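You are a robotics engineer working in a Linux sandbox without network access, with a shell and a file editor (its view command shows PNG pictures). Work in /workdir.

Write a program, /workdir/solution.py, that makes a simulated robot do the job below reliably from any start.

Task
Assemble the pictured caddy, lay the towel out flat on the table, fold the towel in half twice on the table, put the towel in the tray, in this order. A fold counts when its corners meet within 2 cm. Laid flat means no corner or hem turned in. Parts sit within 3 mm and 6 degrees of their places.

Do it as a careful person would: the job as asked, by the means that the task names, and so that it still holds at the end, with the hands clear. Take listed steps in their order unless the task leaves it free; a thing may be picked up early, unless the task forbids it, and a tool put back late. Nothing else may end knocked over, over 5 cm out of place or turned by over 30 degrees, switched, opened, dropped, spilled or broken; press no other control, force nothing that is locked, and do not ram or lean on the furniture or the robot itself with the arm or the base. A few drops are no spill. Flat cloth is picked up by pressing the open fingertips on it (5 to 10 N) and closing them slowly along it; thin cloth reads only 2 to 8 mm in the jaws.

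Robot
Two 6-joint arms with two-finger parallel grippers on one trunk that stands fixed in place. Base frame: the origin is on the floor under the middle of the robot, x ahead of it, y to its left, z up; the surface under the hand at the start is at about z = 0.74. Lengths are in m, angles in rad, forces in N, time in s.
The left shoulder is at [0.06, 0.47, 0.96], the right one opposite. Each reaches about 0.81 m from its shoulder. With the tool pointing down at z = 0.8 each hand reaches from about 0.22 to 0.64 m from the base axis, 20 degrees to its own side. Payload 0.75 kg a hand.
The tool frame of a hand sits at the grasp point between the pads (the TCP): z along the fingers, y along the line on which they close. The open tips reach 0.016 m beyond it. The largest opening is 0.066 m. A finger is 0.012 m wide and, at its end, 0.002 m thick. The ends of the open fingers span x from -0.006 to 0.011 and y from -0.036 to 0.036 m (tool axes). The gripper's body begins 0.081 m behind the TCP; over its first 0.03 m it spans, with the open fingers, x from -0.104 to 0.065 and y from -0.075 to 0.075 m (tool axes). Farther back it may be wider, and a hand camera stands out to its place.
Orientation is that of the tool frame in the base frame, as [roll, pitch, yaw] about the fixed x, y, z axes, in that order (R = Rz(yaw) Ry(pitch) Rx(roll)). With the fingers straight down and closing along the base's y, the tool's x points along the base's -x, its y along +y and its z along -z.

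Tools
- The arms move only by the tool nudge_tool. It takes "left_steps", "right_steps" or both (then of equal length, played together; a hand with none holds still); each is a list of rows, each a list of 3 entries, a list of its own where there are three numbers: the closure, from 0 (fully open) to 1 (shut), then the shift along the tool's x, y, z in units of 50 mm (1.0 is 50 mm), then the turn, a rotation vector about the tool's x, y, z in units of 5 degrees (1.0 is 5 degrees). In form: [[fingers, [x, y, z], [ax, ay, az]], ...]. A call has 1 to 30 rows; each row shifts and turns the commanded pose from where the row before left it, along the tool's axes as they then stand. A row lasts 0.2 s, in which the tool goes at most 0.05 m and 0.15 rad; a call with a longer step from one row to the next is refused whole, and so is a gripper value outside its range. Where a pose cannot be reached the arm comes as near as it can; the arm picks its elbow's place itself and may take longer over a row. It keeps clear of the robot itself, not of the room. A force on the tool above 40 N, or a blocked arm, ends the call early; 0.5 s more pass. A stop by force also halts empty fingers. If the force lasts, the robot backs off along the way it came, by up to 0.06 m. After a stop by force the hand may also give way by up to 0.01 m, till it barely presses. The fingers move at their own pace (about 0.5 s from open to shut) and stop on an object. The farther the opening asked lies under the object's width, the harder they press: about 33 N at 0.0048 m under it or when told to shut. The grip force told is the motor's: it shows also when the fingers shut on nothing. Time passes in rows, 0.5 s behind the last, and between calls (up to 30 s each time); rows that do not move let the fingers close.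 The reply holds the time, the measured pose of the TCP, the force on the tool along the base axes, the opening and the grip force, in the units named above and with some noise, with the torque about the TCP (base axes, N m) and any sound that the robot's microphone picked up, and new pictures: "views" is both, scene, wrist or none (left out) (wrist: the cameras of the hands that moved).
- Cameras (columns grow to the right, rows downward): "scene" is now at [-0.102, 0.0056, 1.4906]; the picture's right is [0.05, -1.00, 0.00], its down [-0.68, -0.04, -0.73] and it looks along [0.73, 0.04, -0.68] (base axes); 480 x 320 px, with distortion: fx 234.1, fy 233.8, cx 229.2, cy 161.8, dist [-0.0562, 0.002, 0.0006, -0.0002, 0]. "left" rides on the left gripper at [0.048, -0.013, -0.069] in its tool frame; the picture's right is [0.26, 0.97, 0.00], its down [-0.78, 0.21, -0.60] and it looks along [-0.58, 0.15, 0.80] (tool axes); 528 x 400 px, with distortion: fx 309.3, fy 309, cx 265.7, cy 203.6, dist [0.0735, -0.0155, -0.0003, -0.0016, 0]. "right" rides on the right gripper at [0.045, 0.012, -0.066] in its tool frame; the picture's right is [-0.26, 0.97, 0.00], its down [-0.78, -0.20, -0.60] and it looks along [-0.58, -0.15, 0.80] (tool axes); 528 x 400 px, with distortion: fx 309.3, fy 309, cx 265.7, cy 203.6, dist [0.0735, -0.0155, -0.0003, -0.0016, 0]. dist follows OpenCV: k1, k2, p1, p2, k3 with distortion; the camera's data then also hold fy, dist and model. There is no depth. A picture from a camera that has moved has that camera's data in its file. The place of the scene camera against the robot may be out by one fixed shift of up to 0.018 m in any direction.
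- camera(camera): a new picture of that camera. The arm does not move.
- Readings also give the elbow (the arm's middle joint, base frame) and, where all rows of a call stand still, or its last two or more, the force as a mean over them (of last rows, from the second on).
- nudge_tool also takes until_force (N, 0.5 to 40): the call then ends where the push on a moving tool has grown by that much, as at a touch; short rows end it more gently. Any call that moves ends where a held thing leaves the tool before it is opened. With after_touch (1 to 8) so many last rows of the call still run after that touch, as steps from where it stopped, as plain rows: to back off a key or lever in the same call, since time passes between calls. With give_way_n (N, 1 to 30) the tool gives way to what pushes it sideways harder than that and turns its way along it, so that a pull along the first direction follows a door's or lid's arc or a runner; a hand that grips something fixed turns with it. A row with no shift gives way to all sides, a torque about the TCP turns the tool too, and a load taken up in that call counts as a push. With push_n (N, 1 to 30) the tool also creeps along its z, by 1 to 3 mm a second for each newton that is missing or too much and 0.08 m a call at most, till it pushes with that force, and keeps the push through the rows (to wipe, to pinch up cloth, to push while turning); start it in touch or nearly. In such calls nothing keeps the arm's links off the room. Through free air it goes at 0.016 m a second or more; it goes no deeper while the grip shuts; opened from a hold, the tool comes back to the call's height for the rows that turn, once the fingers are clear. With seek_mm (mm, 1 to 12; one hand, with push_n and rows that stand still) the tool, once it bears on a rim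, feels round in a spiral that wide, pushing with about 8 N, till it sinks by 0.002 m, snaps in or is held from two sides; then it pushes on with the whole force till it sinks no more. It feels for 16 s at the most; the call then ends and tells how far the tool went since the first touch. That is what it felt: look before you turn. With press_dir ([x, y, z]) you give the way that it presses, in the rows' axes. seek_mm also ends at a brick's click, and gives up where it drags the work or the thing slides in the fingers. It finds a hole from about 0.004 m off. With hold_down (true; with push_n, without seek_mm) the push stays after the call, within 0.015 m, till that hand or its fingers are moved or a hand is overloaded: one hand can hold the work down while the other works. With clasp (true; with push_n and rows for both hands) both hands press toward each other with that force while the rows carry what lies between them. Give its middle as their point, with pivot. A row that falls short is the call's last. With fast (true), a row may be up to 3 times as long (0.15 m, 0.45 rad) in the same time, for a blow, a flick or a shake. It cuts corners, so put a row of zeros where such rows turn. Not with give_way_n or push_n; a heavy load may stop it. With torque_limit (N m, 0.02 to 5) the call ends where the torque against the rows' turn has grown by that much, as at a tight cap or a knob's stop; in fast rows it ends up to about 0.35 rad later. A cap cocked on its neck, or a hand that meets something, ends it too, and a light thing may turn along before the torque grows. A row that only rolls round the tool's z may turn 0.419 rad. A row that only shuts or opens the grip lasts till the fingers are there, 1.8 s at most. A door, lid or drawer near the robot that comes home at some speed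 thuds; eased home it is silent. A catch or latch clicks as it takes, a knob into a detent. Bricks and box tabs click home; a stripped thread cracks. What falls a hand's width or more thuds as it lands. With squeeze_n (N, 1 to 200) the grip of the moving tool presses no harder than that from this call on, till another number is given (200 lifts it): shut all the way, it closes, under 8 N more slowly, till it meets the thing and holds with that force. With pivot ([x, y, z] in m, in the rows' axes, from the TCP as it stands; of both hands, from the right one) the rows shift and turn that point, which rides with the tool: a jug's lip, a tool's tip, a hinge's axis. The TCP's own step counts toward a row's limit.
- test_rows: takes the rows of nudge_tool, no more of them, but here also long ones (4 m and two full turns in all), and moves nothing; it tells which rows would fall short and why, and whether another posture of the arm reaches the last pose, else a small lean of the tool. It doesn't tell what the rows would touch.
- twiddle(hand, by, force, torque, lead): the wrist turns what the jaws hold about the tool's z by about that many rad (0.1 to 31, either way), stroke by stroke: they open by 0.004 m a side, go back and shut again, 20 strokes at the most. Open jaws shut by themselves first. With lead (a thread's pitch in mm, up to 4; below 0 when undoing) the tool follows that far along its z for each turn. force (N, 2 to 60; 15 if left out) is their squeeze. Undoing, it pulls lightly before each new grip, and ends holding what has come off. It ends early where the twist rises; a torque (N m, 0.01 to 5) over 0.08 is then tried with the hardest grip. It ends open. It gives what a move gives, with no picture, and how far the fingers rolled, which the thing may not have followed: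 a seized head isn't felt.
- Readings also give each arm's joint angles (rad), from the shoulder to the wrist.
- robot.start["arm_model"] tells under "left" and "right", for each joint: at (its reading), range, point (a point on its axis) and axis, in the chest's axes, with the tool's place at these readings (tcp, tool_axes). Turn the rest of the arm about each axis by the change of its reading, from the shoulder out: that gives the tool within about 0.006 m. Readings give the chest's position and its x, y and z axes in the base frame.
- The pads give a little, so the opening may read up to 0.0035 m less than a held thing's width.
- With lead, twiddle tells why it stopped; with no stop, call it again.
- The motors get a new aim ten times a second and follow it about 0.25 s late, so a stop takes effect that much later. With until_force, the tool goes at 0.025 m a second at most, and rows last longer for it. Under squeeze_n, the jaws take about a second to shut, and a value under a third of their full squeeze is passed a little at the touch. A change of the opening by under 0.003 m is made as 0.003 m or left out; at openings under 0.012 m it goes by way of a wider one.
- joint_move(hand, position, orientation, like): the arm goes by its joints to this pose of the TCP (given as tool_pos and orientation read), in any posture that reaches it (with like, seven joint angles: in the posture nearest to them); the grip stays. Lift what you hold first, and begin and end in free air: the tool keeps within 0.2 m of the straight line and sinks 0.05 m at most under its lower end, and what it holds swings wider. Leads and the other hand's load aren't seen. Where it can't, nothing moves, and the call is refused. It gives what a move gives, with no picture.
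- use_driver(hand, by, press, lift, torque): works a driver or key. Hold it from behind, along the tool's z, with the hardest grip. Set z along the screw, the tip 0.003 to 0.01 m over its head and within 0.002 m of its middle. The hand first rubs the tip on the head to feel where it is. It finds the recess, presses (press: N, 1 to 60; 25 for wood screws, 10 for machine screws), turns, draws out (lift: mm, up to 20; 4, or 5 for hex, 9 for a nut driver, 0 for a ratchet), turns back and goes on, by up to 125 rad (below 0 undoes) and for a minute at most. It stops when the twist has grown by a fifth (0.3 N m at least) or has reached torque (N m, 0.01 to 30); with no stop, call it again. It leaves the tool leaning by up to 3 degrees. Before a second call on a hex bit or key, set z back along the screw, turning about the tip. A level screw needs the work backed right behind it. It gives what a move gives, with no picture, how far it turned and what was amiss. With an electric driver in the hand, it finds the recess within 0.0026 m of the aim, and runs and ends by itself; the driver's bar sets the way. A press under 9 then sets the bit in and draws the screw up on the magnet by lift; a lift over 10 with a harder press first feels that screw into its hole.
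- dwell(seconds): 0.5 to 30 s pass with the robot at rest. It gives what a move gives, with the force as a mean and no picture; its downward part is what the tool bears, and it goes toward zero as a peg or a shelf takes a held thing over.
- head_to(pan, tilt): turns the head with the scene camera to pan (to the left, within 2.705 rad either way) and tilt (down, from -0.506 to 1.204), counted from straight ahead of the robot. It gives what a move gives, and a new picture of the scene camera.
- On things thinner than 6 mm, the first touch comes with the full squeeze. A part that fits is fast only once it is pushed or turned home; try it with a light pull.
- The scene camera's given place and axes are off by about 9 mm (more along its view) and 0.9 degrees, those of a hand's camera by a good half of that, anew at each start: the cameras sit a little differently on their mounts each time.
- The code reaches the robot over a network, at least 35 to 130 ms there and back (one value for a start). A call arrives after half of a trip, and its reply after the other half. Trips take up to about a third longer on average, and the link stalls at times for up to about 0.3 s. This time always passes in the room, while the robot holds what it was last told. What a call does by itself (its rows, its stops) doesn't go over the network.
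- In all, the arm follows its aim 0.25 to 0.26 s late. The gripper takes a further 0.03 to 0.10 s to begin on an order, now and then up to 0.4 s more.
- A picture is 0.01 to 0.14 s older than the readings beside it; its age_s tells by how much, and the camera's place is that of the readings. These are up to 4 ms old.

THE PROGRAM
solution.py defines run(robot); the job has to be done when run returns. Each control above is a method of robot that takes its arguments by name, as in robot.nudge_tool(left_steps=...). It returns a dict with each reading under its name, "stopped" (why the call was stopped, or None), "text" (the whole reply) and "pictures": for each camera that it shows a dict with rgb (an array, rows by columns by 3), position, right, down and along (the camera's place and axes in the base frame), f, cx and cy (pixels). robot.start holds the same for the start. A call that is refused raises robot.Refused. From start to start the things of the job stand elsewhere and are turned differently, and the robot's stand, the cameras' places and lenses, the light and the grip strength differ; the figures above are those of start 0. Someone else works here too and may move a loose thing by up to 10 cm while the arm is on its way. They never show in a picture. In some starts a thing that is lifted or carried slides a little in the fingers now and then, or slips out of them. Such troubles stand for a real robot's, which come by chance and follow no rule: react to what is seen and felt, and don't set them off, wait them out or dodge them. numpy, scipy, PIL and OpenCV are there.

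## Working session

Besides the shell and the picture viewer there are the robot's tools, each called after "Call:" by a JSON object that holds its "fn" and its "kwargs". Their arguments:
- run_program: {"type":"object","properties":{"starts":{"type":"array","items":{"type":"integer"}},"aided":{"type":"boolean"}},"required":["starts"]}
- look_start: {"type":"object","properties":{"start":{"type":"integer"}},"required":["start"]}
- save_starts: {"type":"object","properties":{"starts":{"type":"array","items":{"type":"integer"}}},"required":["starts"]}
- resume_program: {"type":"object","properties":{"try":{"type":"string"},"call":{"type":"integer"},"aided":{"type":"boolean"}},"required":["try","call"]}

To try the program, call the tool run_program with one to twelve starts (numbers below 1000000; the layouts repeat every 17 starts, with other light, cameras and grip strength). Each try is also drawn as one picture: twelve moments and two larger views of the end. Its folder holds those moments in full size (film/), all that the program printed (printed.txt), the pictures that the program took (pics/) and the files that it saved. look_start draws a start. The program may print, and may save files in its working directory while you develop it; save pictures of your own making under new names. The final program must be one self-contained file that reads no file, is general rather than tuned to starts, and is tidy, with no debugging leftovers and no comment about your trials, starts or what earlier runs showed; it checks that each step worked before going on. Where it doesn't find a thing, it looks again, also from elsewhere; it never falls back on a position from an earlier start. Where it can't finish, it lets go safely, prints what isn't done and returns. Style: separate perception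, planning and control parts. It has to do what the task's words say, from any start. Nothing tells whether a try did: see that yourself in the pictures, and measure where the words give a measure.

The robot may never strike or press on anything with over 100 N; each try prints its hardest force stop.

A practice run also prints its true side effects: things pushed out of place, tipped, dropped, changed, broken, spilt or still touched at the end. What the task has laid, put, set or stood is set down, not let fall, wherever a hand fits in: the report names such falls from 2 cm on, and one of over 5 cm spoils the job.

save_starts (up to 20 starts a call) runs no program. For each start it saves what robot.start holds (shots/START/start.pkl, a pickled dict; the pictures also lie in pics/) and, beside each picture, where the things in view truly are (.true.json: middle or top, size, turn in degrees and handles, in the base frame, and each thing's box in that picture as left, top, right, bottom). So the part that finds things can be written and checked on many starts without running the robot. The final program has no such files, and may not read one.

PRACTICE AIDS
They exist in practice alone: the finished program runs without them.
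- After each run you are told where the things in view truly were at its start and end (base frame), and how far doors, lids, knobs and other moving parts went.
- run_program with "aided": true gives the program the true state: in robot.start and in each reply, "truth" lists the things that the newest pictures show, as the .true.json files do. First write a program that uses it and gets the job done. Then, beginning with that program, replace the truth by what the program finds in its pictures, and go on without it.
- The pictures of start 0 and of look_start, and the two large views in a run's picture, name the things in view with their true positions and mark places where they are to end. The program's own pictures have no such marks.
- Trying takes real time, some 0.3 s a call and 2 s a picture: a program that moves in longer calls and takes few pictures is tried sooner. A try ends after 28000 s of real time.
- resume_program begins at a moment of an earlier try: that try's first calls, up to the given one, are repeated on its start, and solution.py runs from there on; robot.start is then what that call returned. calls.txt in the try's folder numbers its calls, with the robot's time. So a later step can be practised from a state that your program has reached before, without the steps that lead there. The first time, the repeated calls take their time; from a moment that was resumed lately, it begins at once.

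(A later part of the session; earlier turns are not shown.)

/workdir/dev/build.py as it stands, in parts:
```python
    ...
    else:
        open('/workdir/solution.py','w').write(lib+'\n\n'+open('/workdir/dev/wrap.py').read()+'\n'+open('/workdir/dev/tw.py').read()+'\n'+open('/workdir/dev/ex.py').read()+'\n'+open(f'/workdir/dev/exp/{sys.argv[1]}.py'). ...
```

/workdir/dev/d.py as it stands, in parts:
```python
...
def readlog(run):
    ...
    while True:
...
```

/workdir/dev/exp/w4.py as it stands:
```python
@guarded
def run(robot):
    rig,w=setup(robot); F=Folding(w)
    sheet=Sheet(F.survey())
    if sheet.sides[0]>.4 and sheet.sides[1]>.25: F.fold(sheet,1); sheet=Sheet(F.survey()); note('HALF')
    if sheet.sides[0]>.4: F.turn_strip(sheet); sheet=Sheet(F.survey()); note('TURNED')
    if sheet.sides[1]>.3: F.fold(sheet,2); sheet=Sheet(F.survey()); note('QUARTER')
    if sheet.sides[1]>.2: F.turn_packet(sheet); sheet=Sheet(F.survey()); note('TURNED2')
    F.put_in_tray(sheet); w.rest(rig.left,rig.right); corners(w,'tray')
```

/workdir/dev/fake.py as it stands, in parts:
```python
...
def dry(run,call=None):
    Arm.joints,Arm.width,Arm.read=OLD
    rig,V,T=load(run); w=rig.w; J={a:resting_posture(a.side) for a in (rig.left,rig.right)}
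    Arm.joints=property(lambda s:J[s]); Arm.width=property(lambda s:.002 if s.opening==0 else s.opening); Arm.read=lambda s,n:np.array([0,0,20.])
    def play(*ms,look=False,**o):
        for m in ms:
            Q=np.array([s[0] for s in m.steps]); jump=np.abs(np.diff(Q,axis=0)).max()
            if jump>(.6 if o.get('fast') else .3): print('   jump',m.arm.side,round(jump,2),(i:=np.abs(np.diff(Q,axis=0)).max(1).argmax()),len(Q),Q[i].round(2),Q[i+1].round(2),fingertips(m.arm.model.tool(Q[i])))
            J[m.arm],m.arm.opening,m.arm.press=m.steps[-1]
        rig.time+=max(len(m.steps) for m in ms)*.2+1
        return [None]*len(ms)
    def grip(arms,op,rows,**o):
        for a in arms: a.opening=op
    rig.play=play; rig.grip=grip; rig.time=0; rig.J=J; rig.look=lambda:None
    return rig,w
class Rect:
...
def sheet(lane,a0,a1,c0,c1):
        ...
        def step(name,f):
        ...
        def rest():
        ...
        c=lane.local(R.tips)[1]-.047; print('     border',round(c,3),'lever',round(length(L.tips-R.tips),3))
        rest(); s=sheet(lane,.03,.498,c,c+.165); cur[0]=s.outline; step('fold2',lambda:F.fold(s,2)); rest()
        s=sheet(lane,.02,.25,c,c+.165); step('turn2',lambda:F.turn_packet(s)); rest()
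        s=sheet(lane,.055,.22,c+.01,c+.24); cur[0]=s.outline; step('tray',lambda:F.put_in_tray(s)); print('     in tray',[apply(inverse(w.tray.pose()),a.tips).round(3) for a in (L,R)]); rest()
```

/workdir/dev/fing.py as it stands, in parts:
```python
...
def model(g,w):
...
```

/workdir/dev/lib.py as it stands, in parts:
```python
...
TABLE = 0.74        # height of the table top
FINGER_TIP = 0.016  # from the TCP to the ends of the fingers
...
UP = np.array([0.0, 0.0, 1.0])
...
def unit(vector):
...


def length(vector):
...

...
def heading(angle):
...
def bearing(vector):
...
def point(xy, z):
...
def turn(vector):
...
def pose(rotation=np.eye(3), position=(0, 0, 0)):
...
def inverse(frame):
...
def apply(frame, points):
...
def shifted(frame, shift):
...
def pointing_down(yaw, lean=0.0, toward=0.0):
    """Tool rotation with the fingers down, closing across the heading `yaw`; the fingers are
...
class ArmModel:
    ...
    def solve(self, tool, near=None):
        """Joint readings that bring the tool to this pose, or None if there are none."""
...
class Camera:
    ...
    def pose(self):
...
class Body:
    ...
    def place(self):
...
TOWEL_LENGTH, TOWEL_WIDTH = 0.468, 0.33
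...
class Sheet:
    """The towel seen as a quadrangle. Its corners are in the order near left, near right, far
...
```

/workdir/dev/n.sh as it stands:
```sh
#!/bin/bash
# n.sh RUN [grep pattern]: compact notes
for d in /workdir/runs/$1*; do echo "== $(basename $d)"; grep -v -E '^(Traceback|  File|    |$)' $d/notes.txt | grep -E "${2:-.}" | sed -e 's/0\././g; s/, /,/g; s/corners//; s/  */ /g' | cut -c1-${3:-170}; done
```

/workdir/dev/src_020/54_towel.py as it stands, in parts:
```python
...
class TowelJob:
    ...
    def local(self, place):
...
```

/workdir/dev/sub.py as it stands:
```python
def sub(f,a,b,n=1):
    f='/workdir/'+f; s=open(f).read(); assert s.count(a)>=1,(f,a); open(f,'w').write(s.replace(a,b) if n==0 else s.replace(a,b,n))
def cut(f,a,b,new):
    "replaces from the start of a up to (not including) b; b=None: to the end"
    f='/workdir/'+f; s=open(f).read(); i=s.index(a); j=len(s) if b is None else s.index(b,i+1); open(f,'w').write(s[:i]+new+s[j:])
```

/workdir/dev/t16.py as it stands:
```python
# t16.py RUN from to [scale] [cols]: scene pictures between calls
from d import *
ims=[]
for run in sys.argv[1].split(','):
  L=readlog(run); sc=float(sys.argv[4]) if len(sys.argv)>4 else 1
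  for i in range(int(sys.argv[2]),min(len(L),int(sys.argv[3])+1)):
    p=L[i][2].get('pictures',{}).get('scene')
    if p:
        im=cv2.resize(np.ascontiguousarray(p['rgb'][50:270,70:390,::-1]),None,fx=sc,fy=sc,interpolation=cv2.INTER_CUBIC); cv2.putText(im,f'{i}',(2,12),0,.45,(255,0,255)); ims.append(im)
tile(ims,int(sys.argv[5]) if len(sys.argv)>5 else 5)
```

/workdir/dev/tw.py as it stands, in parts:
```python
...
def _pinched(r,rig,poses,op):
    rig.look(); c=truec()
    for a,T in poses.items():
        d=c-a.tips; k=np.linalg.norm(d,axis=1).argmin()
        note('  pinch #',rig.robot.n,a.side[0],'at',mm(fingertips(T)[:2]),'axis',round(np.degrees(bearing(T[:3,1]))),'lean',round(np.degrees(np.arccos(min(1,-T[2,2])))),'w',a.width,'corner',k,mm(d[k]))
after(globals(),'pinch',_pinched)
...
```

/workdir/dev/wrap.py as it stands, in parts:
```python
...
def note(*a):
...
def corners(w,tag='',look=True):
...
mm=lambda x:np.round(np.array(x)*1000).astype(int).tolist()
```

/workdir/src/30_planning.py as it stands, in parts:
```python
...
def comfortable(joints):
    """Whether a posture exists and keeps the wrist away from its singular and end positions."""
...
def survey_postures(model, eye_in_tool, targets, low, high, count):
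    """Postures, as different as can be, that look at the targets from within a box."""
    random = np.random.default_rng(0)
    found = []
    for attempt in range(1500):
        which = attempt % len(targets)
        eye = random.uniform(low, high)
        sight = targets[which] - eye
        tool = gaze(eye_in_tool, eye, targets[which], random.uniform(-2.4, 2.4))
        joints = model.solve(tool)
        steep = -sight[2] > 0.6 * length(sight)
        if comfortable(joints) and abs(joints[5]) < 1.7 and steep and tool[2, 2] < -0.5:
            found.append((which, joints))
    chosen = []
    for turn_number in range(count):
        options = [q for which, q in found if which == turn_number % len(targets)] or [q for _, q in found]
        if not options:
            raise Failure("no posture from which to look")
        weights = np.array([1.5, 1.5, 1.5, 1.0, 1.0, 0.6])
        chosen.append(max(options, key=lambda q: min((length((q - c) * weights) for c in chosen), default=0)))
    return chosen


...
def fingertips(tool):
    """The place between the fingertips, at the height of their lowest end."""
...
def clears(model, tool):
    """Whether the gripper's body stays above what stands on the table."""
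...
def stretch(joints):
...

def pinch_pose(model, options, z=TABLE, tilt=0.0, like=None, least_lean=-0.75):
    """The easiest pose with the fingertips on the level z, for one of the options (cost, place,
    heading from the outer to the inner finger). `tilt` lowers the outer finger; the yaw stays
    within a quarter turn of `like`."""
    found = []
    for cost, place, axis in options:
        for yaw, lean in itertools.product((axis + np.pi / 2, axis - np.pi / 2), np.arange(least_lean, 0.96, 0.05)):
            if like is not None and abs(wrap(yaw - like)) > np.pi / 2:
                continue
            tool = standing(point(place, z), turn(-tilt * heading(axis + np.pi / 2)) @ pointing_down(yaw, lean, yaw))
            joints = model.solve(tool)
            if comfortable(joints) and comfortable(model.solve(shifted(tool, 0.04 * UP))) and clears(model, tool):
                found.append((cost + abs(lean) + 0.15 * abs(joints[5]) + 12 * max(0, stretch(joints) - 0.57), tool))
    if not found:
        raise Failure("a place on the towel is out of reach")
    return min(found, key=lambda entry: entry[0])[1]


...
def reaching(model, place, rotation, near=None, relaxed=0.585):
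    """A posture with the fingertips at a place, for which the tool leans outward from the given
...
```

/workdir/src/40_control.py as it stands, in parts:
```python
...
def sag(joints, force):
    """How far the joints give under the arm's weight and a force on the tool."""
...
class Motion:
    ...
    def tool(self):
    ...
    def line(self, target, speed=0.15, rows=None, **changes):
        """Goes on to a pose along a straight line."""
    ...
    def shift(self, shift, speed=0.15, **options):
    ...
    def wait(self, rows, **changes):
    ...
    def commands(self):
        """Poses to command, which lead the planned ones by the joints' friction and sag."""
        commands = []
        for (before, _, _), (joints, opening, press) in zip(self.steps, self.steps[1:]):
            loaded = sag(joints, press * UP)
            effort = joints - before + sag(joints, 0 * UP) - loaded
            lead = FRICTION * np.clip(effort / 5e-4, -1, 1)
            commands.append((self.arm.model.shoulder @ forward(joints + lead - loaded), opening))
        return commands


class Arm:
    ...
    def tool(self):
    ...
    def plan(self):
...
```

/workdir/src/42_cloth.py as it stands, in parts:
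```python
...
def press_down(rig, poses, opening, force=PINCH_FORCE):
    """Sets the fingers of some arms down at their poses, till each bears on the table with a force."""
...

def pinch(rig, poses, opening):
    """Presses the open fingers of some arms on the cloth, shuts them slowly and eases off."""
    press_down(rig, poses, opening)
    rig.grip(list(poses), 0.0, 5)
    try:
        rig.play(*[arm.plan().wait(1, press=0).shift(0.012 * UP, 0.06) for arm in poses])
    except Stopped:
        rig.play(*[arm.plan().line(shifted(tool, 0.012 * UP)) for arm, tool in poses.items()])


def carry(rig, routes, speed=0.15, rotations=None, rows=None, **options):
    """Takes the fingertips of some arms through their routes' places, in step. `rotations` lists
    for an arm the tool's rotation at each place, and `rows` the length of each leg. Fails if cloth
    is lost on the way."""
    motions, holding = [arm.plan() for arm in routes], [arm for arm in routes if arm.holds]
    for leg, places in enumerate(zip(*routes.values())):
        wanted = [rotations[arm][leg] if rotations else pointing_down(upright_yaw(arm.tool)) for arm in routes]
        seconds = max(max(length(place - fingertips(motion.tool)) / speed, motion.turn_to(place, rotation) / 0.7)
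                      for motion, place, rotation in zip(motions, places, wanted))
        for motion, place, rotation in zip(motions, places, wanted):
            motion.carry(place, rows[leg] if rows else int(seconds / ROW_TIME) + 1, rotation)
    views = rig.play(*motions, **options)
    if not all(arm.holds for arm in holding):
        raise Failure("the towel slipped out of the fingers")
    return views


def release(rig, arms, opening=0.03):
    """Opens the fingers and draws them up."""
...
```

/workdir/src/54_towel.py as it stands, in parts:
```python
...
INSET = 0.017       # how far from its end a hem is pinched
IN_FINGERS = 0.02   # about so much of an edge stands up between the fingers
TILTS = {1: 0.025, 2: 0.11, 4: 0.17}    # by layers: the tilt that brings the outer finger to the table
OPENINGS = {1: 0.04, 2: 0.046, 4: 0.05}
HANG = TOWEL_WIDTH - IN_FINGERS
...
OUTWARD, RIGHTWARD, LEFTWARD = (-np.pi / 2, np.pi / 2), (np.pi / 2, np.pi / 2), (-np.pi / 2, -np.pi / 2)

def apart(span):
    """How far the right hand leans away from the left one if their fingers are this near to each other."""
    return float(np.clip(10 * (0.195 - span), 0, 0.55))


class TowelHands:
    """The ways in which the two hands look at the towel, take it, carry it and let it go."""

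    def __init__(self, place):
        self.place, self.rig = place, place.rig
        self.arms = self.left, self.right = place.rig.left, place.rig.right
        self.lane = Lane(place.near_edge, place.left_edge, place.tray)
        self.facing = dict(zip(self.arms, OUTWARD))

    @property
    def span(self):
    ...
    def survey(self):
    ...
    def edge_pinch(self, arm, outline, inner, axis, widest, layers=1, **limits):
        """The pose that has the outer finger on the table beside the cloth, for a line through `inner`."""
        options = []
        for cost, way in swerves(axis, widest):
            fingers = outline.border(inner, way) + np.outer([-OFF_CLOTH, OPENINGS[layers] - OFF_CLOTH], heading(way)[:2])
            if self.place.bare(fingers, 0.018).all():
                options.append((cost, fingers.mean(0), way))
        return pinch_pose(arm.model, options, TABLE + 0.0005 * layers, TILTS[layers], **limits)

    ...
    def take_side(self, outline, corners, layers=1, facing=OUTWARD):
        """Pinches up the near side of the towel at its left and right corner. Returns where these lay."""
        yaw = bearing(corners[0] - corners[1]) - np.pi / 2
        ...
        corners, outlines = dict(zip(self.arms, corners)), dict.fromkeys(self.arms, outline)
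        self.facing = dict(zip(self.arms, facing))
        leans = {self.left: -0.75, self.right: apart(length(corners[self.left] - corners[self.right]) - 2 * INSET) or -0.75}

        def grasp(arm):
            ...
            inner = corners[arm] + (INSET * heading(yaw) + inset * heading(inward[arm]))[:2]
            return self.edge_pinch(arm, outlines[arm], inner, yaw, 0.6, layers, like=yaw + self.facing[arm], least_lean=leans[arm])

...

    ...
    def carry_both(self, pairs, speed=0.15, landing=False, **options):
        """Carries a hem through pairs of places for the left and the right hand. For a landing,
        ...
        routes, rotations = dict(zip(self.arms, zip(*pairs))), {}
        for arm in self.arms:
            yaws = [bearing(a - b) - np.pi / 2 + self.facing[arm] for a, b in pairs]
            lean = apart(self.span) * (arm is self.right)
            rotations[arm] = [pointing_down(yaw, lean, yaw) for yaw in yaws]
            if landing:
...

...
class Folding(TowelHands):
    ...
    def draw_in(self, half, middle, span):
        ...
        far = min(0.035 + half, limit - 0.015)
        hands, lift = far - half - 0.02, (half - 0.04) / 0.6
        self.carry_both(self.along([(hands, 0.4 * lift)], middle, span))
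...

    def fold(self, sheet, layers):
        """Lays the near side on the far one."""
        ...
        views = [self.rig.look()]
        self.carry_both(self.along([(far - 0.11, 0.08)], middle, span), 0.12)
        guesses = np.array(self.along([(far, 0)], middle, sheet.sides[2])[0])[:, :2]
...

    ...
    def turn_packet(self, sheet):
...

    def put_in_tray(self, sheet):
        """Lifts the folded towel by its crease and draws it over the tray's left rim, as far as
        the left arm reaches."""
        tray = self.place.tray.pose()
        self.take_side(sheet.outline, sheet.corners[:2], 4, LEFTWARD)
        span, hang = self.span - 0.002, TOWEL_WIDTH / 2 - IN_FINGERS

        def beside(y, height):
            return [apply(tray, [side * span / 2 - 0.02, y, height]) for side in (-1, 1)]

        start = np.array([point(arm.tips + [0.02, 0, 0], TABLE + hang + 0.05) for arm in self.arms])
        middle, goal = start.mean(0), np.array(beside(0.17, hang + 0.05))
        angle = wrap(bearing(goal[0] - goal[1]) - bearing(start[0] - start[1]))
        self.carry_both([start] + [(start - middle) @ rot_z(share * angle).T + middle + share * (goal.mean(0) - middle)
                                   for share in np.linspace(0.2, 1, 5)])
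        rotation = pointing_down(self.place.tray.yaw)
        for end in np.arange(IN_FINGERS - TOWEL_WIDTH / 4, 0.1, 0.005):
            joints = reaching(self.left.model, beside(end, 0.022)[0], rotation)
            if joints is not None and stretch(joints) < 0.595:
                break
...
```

```bash
cd /workdir/dev; ./n.sh 031 . 200; python t16.py 031_start1 0 200 1.05 5
```

```text
== 031_start1
survey # 1 t 419 [[327,37,9],[328,54,3],[778,54,11],[786,65,1]] open .5 top .762
 sheet [172,464,167,471] yaw 3 flaw 13 blunt [7,5,6,8] ang [91,89,98,80] area .52
 pinch # 11 l at [333,195] axis -175 lean 6 w .0027 corner 1 [4,-135,-2]
 pinch # 11 r at [338,69] axis -175 lean 32 w .0027 corner 1 [1,-9,0]
survey # 23 t 462 [[520,28,9],[540,40,12],[512,25,6],[522,28,1]] open .26 top .782
 sheet [173,242,169,220] yaw -5 flaw 9 blunt [4,0,4,3] ang [98,96,112,100] area .26
QUARTER
survey # 34 t 492 [[517,262,7],[509,279,11],[522,251,6],[521,259,1]] open .26 top .778
 sheet [219,188,253,165] yaw -3 flaw 11 blunt [5,7,7,3] ang [101,102,84,117] area .27
TURNED2
<run_path>.Failure: a place on the towel is out of reach
wall 308 cpu 2
```

View /workdir/view/a.png

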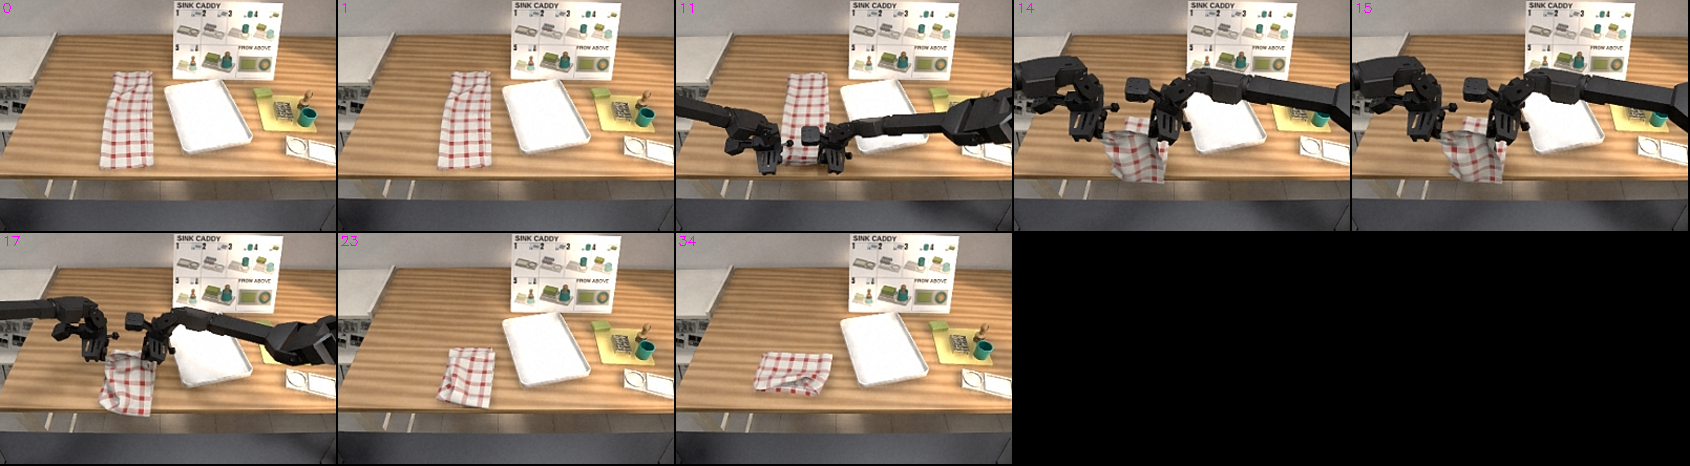

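```bash
cd /workdir/dev
cat > e.py <<'E'
from sub import *
sub('src/40_control.py',"effort = joints - before + sag(joints, 0 * UP) - loaded","effort = joints - before + np.clip(sag(joints, 0 * UP) - loaded, -5e-4, 5e-4)")
cut('src/42_cloth.py',"def pinch(","def carry(",'''def sweeping(arm, tool, opening, press):
    """A motion that shuts the fingers of a tilted hand so that the higher one stays where it presses
    on the cloth, while the lower one sweeps over the table and turns the edge up against it."""
    side, tilt = np.sign(tool[2, 1]), abs(tool[2, 1])
    arm.opening = width = arm.width
    start, motion = arm.tool, arm.plan().wait(1, press=press)
    pivot, axis = apply(start, [0, side * width / 2, FINGER_TIP]), unit(np.cross(side * tool[:3, 1], UP))
    for gap in np.linspace(width, 0, int(width / 0.005) + 2)[1:]:
        more = tilt * opening * (1 / max(gap, opening / 2) - 1 / max(width, opening / 2))
        rotation = turn(more * axis) @ start[:3, :3]
        motion.line(pose(rotation, pivot - rotation @ [0, side * gap / 2, FINGER_TIP]), rows=1, opening=gap)
    return motion


def pinch(rig, poses, opening):
    """Presses the open fingers of some arms down astride an edge of the cloth, shuts them slowly
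    and eases off. Cloth that slides on the fingers meanwhile ends a call, which is then taken up again."""
    press_down(rig, poses, opening)
    presses = {arm: arm.press for arm in poses}
    for _ in range(4):
        with contextlib.suppress(Stopped):
            if sweeps := [sweeping(arm, tool, opening, presses[arm]) for arm, tool in poses.items() if arm.width > 0.012]:
                rig.play(*sweeps)
            break
    rig.grip(list(poses), 0.0, 1)
    lifted = {arm: shifted(arm.tool, 0.012 * UP) for arm in poses}
    for _ in range(2):
        with contextlib.suppress(Stopped):
            return rig.play(*[arm.plan().wait(1, press=0).line(tool, 0.06) for arm, tool in lifted.items()])


''')
f='src/54_towel.py'
sub(f,"TILTS = {1: 0.025, 2: 0.11, 4: 0.17}    # by layers: the tilt that brings the outer finger to the table\nOPENINGS = {1: 0.04, 2: 0.046, 4: 0.05}","TILTS = {1: 0.03, 2: 0.1, 4: 0.16}      # by layers: the tilt that brings the outer finger to the table\nOPENINGS = {1: 0.03, 2: 0.032, 4: 0.042}")
sub(f,"(half - 0.04) / 0.6","1.4 * half - 0.024")
sub(f,"[(far - 0.11, 0.08)]","[(far - 0.12, 0.075)]")
cut(f,"def apart(span)","class TowelHands",'''def apart(span, facing):
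    """How far each hand leans away from the other if their fingers are this near to each other."""
    lean = float(np.clip(10 * (0.195 - span), 0, 0.55))
    return lean * (facing == LEFTWARD), lean * (facing == RIGHTWARD)


''')
sub(f,"        self.facing = dict(zip(self.arms, OUTWARD))\n\n    @property","        self.facing = OUTWARD\n\n    @property")
sub(f,'''        self.facing = dict(zip(self.arms, facing))
        leans = {self.left: -0.75, self.right: apart(length(corners[self.left] - corners[self.right]) - 2 * INSET) or -0.75}
''','''        self.facing, yaws = facing, dict(zip(self.arms, yaw + np.array(facing)))
        leans = dict(zip(self.arms, apart(length(corners[self.left] - corners[self.right]) - 2 * INSET, facing)))
''')
sub(f,"like=yaw + self.facing[arm], least_lean=leans[arm])","like=yaws[arm], least_lean=leans[arm] or -0.75)")
sub(f,'''        for arm in self.arms:
            yaws = [bearing(a - b) - np.pi / 2 + self.facing[arm] for a, b in pairs]
            lean = apart(self.span) * (arm is self.right)
''','''        for arm, facing, lean in zip(self.arms, self.facing, apart(self.span, self.facing)):
            yaws = [bearing(a - b) - np.pi / 2 + facing for a, b in pairs]
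''')
sub(f,"        self.facing = dict(zip(self.arms, OUTWARD))\n        self.carry_both","        self.facing = OUTWARD\n        self.carry_both")
cut(f,"    def put_in_tray",None,'''    def put_in_tray(self, sheet):
        """Lifts the right side of the folded towel and draws it over the tray's left rim, as far
        as the left arm reaches."""
        tray = self.place.tray.pose()
        self.take_side(sheet.outline, sheet.corners[1:3], 4, LEFTWARD)
        span = self.span - 0.002

        def beside(y, height):
            return np.array([apply(tray, [side * span / 2 - 0.015, y, height]) for side in (-1, 1)])

        rotation = pointing_down(self.place.tray.yaw)
        for end in np.arange(IN_FINGERS - TOWEL_WIDTH / 4, 0.1, 0.005):
            joints = reaching(self.left.model, beside(end, 0.02)[0], rotation)
            if joints is not None and stretch(joints) < 0.595:
                break
        start = np.array([point(arm.tips, TABLE + 0.075) for arm in self.arms])
        self.carry_both([start, beside(0.125, 0.1), beside((0.11 + end) / 2, 0.07), beside(end + 0.01, 0.04), beside(end, 0.02)], 0.1)
        release(self.rig, self.arms, 0.022)
''')
f='dev/fake.py'
sub(f,'''step('turn2',lambda:F.turn_packet(s)); rest()
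        s=sheet(lane,.055,.22,c+.01,c+.24); cur[0]''','''cur[0]''')
sub(f,"s=sheet(lane,.02,.25,c,c+.165)","far=lane.local(R.tips)[0]; s=sheet(lane,far-.21,far+.024,c,c+.165)")
sub(f,"step('fold2',lambda:F.fold(s,2)); rest()","step('fold2',lambda:F.fold(s,2))")
sub(f,"cur[0]=s.outline; step('tray'","rest(); cur[0]=s.outline; step('tray'")
sub(f,"Arm.width=property(lambda s:.002 if s.opening==0 else s.opening)","Arm.width=property(lambda s:max(.002,s.opening))")
sub('dev/exp/w4.py',"    if sheet.sides[1]>.2: F.turn_packet(sheet); sheet=Sheet(F.survey()); note('TURNED2')\n","")
sub('dev/tw.py',"'corner',k,mm(d[k]))","'corner',k,mm(d[k]),[mm(x) for j,x in enumerate(d) if j!=k and length(x)<.06],'moved',mm(inverse(T)[:3,:3]@(a.tips-fingertips(T)))[:2])")
E
python e.py && python build.py w4 && python fake.py 1 3 4 5 16 2>&1 | grep -E '==|tray|Error|FAIL|jump'
```

```text
== 1 lane [0.294 0.035] 0.502 tray [ 0.541 -0.144] 13
   tray ok 270 [([0.137, -0.185], 42), ([0.321, -0.143], 23)]
     in tray [array([-0.11 ,  0.018,  0.08 ]), array([0.08 , 0.018, 0.08 ])]
== 3 lane [0.247 0.1  ] 0.488 tray [ 0.471 -0.082] -16
   diag FAIL the right arm cannot reach [0.35 0.15 0.76]
```

```bash
cd /workdir/dev && cat > e.py <<'E'
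from sub import *
sub('src/30_planning.py','''            joints = model.solve(tool)
            if comfortable(joints) and comfortable(model.solve(shifted(tool, 0.04 * UP))) and clears(model, tool):
''','''            joints = model.solve(tool)
            if comfortable(joints) and clears(model, tool) and all(
                    comfortable(model.solve(shifted(tool, shift))) for shift in (0.04 * UP, sweep * heading(axis))):
''')
sub('src/30_planning.py',"tilt=0.0, like=None,","tilt=0.0, sweep=0.0, like=None,")
sub('src/30_planning.py',"`tilt` lowers the outer finger; the yaw stays\n    within a quarter turn of `like`.","`tilt` lowers the outer finger, `sweep` is\n    the way that the hand goes as it shuts; the yaw stays within a quarter turn of `like`.")
sub('src/54_towel.py',"TILTS[layers], **limits)","TILTS[layers], OPENINGS[layers] / 2 + 0.008, **limits)")
E
python e.py && python build.py w4 && python fake.py 3 4 5 16 2>&1 | grep -vE ' ok '
```

```text
== 3 lane [0.247 0.1  ] 0.488 tray [ 0.471 -0.082] -16
     border 0.01 lever 0.382
   tray FAIL a place on the towel is out of reach
     in tray [array([-0.426,  0.537,  0.407]), array([-0.125, -0.545,  0.413])]
== 4 lane [0.244 0.083] 0.498 tray [ 0.429 -0.083] 7
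     border 0.01 lever 0.382
   tray FAIL a place on the towel is out of reach
     in tray [array([-0.14 ,  0.64 ,  0.405]), array([-0.288, -0.446,  0.408])]
== 5 lane [ 0.295 -0.05 ] 0.49 tray [ 0.544 -0.252] -10
     border 0.11 lever 0.357
   tray FAIL a place on the towel is out of reach
     in tray [array([-0.465,  0.73 ,  0.413]), array([-0.283, -0.369,  0.412])]
== 16 lane [ 0.295 -0.056] 0.49 tray [ 0.497 -0.269] -7
     border 0.11 lever 0.352
   tray FAIL a place on the towel is out of reach
     in tray [array([-0.376,  0.769,  0.41 ]), array([-0.26 , -0.327,  0.406])]
```

Call:
{"fn": "resume_program", "kwargs": {"try": "029_start1", "call": 161, "aided": true}}

```text
start 1: the program ran to its end; ended at 471 s after 26 calls; force stops 0; side effects: none; picture: runs/032_start1/film.png
truly, at the start (base frame, m): sink caddy middle [0.382, -0.482, 0.751], turned 73.0 degrees; soap grid middle [0.548, -0.432, 0.758], turned -6.0 degrees; brush cup middle [0.506, -0.5, 0.773], turned -93.0 degrees; olive soap middle [0.642, -0.377, 0.76], turned 99.0 degrees; pot brush middle [0.578, -0.516, 0.79], turned 177.0 degrees; towel middle [0.515, 0.301, 0.762], its own corners [[0.542, 0.238, 0.745], [0.424, 0.237, 0.741], [0.56, 0.283, 0.781], [0.676, 0.394, 0.741]], 25% lying open; table top [0.695, -0.36, 0.74], turned 90.0 degrees; towel tray top [0.542, -0.145, 0.744], turned -77.0 degrees; tray middle [0.542, -0.145, 0.754], turned -77.0 degrees; yellow soap board middle [0.556, -0.445, 0.744], turned -93.0 degrees
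truly, at the end (base frame, m): sink caddy middle [0.382, -0.482, 0.751], turned 73.0 degrees; soap grid middle [0.548, -0.432, 0.758], turned -6.0 degrees; brush cup middle [0.506, -0.5, 0.773], turned -93.0 degrees; olive soap middle [0.642, -0.377, 0.76], turned 99.0 degrees; pot brush middle [0.578, -0.516, 0.79], turned 177.0 degrees; towel middle [0.453, 0.126, 0.744], its own corners [[0.564, 0.048, 0.748], [0.571, 0.066, 0.751], [0.557, 0.044, 0.747], [0.565, 0.048, 0.741]], 25% lying open; table top [0.695, -0.36, 0.74], turned 90.0 degrees; towel tray top [0.542, -0.145, 0.744], turned -77.0 degrees
EXC Failure('a place on the towel is out of reach')
```

```bash
cd /workdir/dev; ./n.sh 032 . 200; python t16.py 032_start1 2 200 1.05 5
```

```text
== 032_start1
survey # 1 t 419 [[327,37,9],[328,54,3],[778,54,11],[786,65,1]] open .5 top .762
 sheet [174,463,166,474] yaw 3 flaw 12 blunt [6,6,8,8] ang [93,90,92,80] area .52
 pinch # 12 l at [325,196] axis -175 lean 6 w .002 corner 1 [8,-134,5] [] moved [-1,-12]
 pinch # 12 r at [332,67] axis -175 lean 32 w .0023 corner 1 [1,-4,5] [[-5,-22,-3]] moved [-6,-12]
survey # 26 t 471 [[563,49,8],[571,67,11],[556,45,7],[564,49,1]] open .25 top .768
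 sheet [176,239,171,238] yaw 1 flaw 6 blunt [5,4,5,6] ang [96,90,94,92] area .27
QUARTER
<run_path>.Failure: a place on the towel is out of reach
wall 186 cpu 2
```

View /workdir/view/a.png

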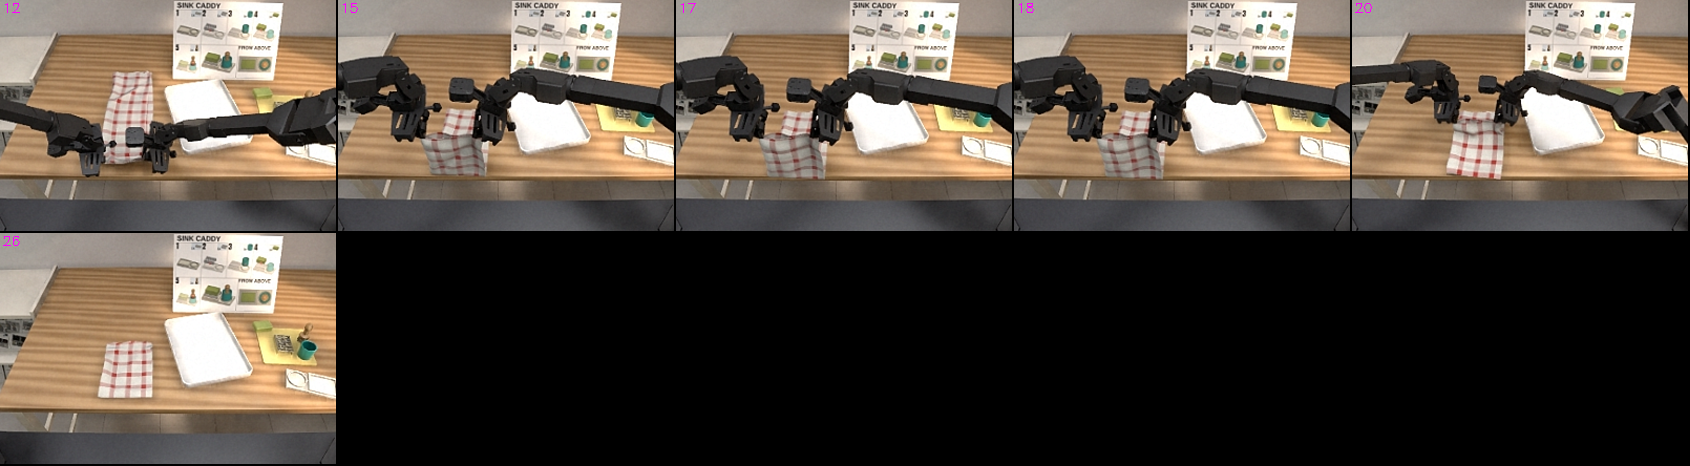

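```bash
cd /workdir/dev; ls ../runs | tail -4; python - <<'E'
from d import *
L=readlog('032_start1')
for i in range(2,14):
    n,k,r=L[i]
    if 'left_grip_width' in r: print(i,n,len(k.get('left_steps',[])),r['left_tool_pos'],r['left_grip_width'],r.get('left_mean force',r['left_ft_force']),'|',r['right_tool_pos'],r['right_grip_width'],r.get('right_mean force',r['right_ft_force']),r['stopped'])
E
sed -n '/def turn_round/,$p' ../src/54_towel.py
```

```text
029_start1
030_start1
031_start1
032_start1
2 joint_move 0 [0.2112, 0.5411, 1.166] 0.0659 [-1.9, 2.1, -0.1] | [0.1947, -0.5626, 1.1641] 0.0655 [-1.4, 1.2, -0.8] None
3 joint_move 0 [0.2113, 0.541, 1.166] 0.0659 [-1.6, 1.2, -0.1] | [0.1949, -0.5623, 1.1641] 0.0655 [-2.0, -1.1, -1.6] None
4 nudge_tool 25 [0.3105, 0.1613, 0.8787] 0.0659 [-3.3, 5.2, 0.5] | [0.3307, -0.0365, 0.8427] 0.0655 [-1.1, -0.3, -1.4] None
5 nudge_tool 12 [0.3214, 0.2086, 0.7574] 0.032 [-0.05, 1.15, 9.03] | [0.3267, 0.0661, 0.7649] 0.0316 [2.36, 2.76, 8.82] None
6 nudge_tool 5 [0.3215, 0.2087, 0.7573] 0.032 [5.65, -5.12, 14.34] | [0.3267, 0.0659, 0.7648] 0.0316 [2.86, 5.03, 8.28] None
7 nudge_tool 0 [0.3214, 0.2087, 0.7573] 0.032 [5.54, -5.21, 14.28] | [0.3268, 0.0658, 0.7646] 0.0316 [4.4, 7.45, 9.4] None
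8 nudge_tool 0 [0.3214, 0.2088, 0.7573] 0.032 [5.25, -4.85, 13.93] | [0.3268, 0.0657, 0.7646] 0.0316 [2.05, 2.51, 10.71] None
9 nudge_tool 11 [0.334, 0.211, 0.756] 0.0047 [4.3, -8.2, 10.2] | [0.3357, 0.0697, 0.7657] 0.0066 [0.1, 3.4, 10.8] None
10 nudge_tool 1 [0.334, 0.211, 0.7559] 0.0047 [3.61, -7.39, 10.18] | [0.3356, 0.0696, 0.7657] 0.0066 [-1.73, 1.28, 10.91] None
11 nudge_tool 6 [0.3337, 0.2093, 0.7695] 0.002 [0.5, -0.7, -1.8] | [0.3356, 0.0686, 0.7766] 0.0023 [-3.1, -4.5, -2.8] None
13 nudge_tool 7 [0.2939, 0.2003, 0.8806] 0.002 [2.1, -2.2, 0.2] | [0.2918, 0.0691, 0.8821] 0.0023 [2.4, 4.3, -1.3] None
    def turn_round(self, sheet, spots, angle, goal):
        """Turns the towel on the table by a quarter turn, with the hands pressed on two spots of it
        (counted from its middle). The right hand goes straight to its goal."""
        start = point(sheet.corners.mean(0), TABLE) + rot_z(sheet.yaw) @ point(spots[1], 0)
        lever = point(np.subtract(*spots), 0)
        shares, near = np.linspace(0, 1, 25), length(lever) < 0.2
        rights = [start + share * (goal - start) + 0.004 * UP for share in shares]
        yaws = sheet.yaw + shares * (self.lane.yaw + angle - sheet.yaw)
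        drag(self.rig, {self.left: [right + rot_z(yaw) @ lever for right, yaw in zip(rights, yaws)], self.right: rights},
             {self.left: pointing_down(1.3 if near else -0.6), self.right: pointing_down(1.3, 0.5 * near, 1.3)})

    def turn_strip(self, sheet):
        """Turns the once folded towel lengthwise. The left hand presses as near to its end as it
        can follow, and the towel ends as far left as the right hand can fold it."""
        border = next((across for across in np.arange(0.12, 0.01, -0.01) if self.farthest(across + INSET, 0.007) > 0.255), 0.01)
        goal, rotation = self.lane.at(0.07, border + 0.047), pointing_down(-0.6)
        for lever in np.arange(0.38, 0.25, -0.005):
            joints = reaching(self.left.model, goal + rot_z(self.lane.yaw) @ [lever, 0.035, 0], rotation)
            if joints is not None and stretch(joints) < 0.594:
                break
        self.turn_round(sheet, ([0.0, lever - 0.19], [0.035, -0.19]), -np.pi / 2, goal)

    def turn_packet(self, sheet):
        across = max(0.01, -self.lane.frame[1, 3])
        self.turn_round(sheet, ([0.09, 0.0], [-0.09, 0.0]), np.pi / 2, self.lane.at(0.135, across + 0.035))

    def put_in_tray(self, sheet):
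        """Lifts the right side of the folded towel and draws it over the tray's left rim, as far
        as the left arm reaches."""
        tray = self.place.tray.pose()
        self.take_side(sheet.outline, sheet.corners[1:3], 4, LEFTWARD)
        span = self.span - 0.002

        def beside(y, height):
            return np.array([apply(tray, [side * span / 2 - 0.015, y, height]) for side in (-1, 1)])

        rotation = pointing_down(self.place.tray.yaw)
        for end in np.arange(IN_FINGERS - TOWEL_WIDTH / 4, 0.1, 0.005):
            joints = reaching(self.left.model, beside(end, 0.02)[0], rotation)
            if joints is not None and stretch(joints) < 0.595:
                break
        start = np.array([point(arm.tips, TABLE + 0.075) for arm in self.arms])
        self.carry_both([start, beside(0.125, 0.1), beside((0.11 + end) / 2, 0.07), beside(end + 0.01, 0.04), beside(end, 0.02)], 0.1)
        release(self.rig, self.arms, 0.022)
```

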